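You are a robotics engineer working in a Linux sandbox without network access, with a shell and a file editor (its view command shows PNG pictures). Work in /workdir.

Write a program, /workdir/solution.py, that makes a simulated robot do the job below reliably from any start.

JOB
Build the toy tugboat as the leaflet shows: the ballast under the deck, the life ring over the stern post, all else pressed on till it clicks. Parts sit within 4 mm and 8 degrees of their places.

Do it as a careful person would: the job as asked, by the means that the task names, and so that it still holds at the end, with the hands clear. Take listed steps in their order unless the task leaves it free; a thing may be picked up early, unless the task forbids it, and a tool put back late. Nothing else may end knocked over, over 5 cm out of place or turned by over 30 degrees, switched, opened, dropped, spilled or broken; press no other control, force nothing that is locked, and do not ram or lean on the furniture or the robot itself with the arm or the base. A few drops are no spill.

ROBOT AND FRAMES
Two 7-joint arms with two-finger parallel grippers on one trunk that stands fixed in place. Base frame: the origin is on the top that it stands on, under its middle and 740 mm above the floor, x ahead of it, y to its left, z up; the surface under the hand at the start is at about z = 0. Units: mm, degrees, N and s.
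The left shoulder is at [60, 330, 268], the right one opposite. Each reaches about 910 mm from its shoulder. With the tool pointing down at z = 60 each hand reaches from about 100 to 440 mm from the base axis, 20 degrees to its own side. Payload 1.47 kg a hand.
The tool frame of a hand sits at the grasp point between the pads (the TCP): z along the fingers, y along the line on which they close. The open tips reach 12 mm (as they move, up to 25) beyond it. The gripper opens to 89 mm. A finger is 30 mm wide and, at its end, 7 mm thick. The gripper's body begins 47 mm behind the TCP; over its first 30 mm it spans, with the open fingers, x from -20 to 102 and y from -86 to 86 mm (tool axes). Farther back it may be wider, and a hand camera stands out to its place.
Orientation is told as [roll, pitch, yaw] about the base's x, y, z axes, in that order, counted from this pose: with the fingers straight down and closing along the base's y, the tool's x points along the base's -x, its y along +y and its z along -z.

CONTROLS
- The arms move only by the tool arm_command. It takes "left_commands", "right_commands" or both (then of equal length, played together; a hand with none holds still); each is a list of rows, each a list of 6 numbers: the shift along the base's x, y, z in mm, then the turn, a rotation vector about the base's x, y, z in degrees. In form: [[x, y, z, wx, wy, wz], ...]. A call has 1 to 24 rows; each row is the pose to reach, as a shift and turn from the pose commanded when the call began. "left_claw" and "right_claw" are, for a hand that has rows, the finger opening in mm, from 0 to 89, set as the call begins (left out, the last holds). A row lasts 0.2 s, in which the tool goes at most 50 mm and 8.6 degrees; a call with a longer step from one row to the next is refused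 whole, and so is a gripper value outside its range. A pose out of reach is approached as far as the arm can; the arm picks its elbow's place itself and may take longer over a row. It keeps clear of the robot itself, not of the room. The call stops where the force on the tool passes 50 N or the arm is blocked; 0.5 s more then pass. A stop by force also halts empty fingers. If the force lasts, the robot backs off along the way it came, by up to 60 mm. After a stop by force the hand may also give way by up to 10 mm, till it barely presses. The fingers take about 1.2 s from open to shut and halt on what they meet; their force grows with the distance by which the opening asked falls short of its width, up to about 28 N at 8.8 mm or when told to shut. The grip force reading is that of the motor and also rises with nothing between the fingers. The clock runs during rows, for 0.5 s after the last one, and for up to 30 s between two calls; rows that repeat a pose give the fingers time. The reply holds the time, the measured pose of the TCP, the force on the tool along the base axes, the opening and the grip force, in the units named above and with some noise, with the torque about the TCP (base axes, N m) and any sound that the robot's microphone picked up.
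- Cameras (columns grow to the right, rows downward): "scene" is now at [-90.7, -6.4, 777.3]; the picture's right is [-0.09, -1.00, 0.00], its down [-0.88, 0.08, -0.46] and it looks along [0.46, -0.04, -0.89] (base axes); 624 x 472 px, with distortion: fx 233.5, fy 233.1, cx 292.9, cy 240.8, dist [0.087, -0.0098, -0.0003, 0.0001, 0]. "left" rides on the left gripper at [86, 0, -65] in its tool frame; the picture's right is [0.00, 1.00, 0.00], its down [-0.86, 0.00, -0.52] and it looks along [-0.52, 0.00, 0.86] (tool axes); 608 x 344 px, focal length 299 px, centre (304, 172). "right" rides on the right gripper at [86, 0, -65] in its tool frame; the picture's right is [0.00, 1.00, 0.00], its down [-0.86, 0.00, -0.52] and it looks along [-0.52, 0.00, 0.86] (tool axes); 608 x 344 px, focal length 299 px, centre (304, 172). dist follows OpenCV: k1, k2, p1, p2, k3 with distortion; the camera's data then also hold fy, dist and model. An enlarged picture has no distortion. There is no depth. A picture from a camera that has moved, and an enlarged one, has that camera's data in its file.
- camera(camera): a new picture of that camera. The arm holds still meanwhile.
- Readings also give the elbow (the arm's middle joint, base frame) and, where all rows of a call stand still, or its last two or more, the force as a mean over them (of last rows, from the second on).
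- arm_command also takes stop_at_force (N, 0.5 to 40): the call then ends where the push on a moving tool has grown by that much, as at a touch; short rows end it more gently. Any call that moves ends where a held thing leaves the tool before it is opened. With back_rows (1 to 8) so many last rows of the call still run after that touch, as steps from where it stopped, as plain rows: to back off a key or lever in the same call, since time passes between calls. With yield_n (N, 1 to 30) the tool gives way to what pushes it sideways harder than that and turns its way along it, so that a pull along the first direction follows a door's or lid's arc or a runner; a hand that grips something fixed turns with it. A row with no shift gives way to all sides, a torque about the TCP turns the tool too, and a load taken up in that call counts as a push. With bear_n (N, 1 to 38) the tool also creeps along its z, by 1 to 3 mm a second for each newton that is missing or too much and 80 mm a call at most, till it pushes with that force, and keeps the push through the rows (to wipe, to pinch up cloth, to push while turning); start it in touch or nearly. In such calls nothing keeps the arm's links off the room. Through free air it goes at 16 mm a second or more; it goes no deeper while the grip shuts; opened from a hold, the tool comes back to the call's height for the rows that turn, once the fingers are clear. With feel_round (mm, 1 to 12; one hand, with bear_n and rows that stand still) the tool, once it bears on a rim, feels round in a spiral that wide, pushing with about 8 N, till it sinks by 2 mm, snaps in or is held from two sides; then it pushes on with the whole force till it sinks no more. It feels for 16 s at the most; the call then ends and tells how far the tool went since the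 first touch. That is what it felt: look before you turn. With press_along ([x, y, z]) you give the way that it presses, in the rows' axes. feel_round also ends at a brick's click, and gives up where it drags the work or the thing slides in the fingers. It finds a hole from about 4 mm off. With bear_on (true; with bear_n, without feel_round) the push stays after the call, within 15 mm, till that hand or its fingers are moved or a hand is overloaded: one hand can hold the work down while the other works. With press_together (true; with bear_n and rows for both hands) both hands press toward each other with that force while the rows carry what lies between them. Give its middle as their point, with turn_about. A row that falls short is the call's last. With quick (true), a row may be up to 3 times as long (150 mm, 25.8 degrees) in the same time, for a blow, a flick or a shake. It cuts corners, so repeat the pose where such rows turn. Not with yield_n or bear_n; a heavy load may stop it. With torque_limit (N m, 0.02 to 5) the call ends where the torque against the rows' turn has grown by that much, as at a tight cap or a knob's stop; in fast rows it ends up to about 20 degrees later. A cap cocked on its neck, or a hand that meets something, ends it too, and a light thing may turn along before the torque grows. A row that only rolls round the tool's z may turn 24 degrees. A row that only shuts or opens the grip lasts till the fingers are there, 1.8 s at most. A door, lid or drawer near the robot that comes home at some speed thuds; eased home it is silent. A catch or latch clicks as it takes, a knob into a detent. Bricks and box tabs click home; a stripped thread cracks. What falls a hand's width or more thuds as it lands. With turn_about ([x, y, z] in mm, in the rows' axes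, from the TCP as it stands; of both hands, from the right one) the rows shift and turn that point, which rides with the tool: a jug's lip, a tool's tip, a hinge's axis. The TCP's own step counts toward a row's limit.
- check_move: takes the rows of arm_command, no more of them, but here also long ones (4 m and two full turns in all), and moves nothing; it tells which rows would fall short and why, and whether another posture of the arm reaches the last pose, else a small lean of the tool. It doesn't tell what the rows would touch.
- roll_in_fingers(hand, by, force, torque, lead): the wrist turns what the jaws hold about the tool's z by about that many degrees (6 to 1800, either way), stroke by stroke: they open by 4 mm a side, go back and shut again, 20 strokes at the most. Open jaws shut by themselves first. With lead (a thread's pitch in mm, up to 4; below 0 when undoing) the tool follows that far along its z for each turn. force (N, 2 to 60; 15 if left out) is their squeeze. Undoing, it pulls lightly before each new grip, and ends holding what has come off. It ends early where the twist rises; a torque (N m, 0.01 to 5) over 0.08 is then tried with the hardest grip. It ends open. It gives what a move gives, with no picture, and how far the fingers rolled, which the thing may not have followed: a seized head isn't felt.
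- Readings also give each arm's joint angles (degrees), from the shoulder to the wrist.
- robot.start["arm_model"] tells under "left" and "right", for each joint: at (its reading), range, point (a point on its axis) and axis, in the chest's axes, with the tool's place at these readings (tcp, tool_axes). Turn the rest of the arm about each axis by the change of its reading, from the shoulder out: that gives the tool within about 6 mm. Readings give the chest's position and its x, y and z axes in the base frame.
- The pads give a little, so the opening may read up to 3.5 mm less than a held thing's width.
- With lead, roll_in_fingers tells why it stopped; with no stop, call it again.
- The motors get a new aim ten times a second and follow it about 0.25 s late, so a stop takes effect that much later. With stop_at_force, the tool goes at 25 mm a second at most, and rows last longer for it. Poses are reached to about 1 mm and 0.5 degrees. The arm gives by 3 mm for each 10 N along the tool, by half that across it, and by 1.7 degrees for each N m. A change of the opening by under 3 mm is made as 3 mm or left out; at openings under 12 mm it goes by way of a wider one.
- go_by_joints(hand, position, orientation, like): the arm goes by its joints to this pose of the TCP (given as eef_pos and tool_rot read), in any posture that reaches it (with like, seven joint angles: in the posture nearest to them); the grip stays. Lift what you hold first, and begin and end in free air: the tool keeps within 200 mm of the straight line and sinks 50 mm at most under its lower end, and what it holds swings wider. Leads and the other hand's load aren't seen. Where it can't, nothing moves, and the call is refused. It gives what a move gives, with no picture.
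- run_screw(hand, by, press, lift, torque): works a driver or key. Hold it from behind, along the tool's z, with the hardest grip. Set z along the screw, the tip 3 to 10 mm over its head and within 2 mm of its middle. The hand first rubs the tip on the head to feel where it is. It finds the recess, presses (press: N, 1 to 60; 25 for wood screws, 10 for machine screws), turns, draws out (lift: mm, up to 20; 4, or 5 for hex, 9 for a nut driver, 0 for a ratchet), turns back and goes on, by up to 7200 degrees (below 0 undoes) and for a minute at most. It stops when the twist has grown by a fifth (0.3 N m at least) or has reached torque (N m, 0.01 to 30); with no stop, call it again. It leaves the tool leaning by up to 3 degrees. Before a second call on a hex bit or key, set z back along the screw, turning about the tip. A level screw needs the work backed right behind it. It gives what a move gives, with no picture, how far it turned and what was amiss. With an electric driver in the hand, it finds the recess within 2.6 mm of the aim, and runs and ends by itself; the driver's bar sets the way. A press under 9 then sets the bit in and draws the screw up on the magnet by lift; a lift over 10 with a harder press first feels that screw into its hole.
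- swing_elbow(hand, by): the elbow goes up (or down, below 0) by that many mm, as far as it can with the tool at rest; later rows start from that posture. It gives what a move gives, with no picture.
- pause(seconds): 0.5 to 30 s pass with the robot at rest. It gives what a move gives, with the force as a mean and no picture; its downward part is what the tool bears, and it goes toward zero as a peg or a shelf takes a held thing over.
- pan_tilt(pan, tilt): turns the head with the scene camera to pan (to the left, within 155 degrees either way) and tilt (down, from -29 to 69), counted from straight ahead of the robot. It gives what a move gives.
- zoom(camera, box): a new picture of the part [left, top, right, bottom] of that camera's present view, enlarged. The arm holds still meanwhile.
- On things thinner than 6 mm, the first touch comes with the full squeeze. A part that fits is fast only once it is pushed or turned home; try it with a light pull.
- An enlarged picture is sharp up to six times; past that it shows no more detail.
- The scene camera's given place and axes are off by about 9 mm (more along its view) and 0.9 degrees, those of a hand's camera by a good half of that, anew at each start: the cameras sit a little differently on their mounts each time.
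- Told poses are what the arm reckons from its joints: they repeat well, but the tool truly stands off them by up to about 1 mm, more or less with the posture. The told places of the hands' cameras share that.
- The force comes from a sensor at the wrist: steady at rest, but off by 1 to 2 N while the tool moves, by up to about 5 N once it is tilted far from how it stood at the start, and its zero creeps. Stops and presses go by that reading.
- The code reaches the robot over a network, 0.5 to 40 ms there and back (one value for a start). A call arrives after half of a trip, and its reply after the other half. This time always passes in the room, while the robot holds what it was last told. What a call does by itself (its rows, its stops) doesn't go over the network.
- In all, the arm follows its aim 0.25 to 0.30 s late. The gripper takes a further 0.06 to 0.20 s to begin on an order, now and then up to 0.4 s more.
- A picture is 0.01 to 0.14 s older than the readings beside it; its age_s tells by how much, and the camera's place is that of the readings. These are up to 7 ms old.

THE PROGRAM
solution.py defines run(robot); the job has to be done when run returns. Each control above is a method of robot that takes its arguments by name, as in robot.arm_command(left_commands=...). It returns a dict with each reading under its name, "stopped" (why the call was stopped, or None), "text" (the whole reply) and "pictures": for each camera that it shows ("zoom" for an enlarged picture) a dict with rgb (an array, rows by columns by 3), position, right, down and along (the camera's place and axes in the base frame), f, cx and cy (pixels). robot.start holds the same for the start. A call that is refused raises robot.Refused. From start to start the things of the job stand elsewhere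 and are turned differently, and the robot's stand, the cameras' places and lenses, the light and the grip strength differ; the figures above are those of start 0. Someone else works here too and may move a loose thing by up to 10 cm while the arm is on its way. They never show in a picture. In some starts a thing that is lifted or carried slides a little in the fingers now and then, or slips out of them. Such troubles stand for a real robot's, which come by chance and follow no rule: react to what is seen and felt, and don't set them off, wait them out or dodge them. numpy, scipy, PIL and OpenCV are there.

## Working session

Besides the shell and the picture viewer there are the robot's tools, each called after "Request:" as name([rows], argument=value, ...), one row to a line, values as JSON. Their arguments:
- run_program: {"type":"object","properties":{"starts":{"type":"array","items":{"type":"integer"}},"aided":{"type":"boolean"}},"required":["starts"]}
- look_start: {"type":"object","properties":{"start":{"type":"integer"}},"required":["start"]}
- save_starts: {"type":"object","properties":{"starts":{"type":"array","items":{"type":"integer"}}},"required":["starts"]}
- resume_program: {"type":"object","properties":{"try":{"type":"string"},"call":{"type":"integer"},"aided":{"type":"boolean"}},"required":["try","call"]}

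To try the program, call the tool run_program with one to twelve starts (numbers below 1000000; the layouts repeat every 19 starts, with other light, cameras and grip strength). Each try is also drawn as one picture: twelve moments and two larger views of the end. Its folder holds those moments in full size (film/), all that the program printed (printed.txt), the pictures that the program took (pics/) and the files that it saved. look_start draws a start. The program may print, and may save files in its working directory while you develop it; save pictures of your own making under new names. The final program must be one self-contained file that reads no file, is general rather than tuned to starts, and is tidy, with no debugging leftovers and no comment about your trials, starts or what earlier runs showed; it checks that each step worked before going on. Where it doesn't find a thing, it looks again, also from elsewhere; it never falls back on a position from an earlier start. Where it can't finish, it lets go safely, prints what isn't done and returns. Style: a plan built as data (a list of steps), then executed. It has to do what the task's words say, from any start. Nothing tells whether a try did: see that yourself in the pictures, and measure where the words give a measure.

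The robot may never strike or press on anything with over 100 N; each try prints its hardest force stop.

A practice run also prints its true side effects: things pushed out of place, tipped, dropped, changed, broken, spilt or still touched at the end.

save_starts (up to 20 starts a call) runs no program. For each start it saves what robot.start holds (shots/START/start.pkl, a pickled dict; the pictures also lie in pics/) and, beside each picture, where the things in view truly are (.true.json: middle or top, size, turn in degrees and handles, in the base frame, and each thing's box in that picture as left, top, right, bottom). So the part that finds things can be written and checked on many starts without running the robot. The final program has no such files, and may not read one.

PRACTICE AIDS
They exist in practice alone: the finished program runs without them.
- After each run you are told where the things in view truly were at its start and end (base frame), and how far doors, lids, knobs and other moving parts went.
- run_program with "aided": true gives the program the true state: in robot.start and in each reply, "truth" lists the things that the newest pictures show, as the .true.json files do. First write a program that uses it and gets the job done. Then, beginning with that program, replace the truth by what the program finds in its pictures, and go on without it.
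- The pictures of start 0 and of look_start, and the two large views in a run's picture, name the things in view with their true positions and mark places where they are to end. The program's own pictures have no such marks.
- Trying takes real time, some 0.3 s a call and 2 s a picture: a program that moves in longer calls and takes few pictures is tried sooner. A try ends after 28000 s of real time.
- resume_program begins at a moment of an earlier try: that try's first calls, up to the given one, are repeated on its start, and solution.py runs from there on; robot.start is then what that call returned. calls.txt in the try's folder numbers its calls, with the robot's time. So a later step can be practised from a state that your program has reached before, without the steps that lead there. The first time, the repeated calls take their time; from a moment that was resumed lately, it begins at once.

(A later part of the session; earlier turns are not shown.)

View /tmp/ends_a.png

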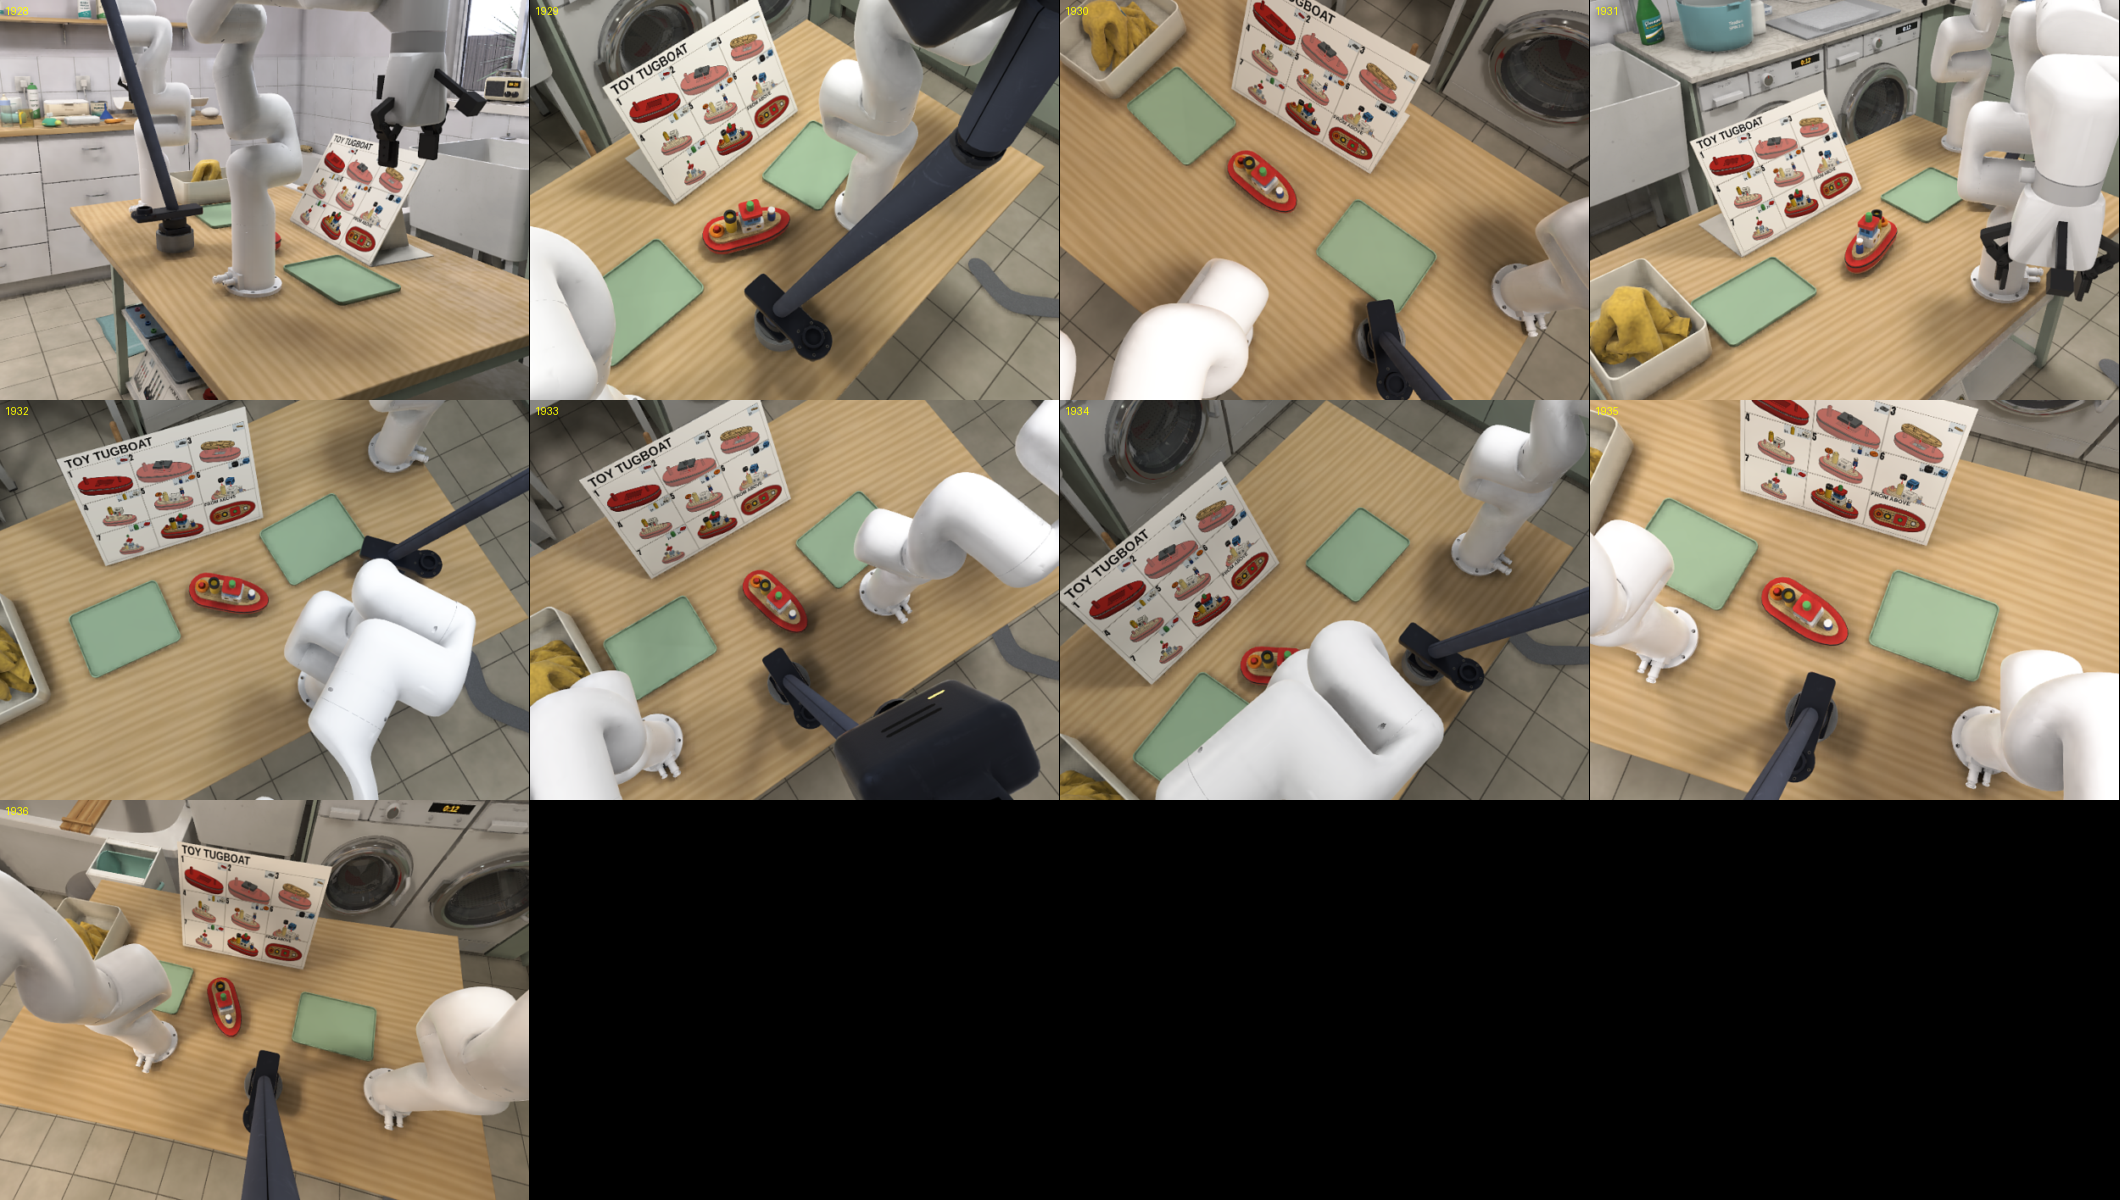

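View /tmp/ends_b.png

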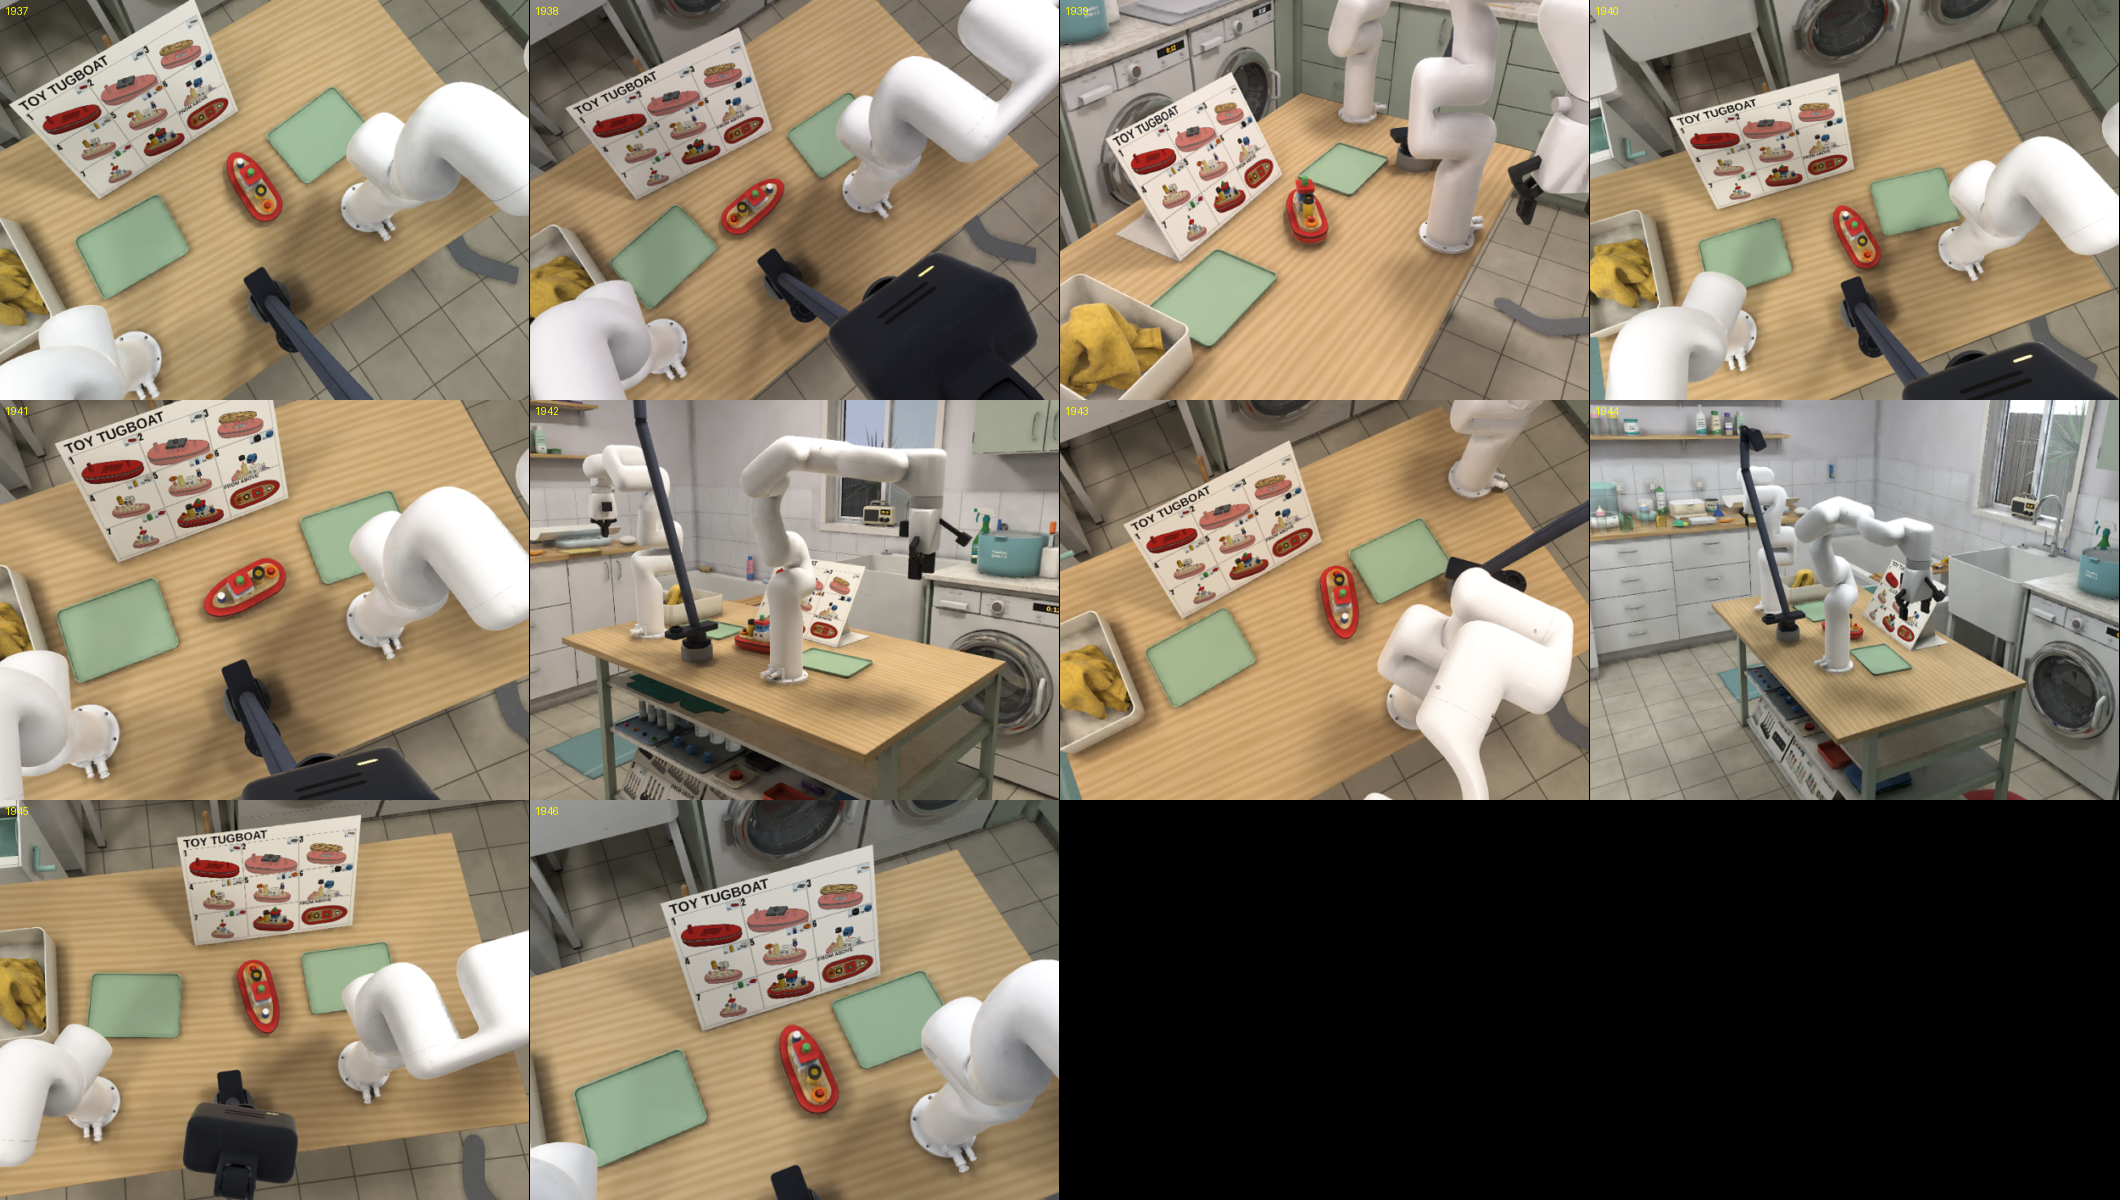

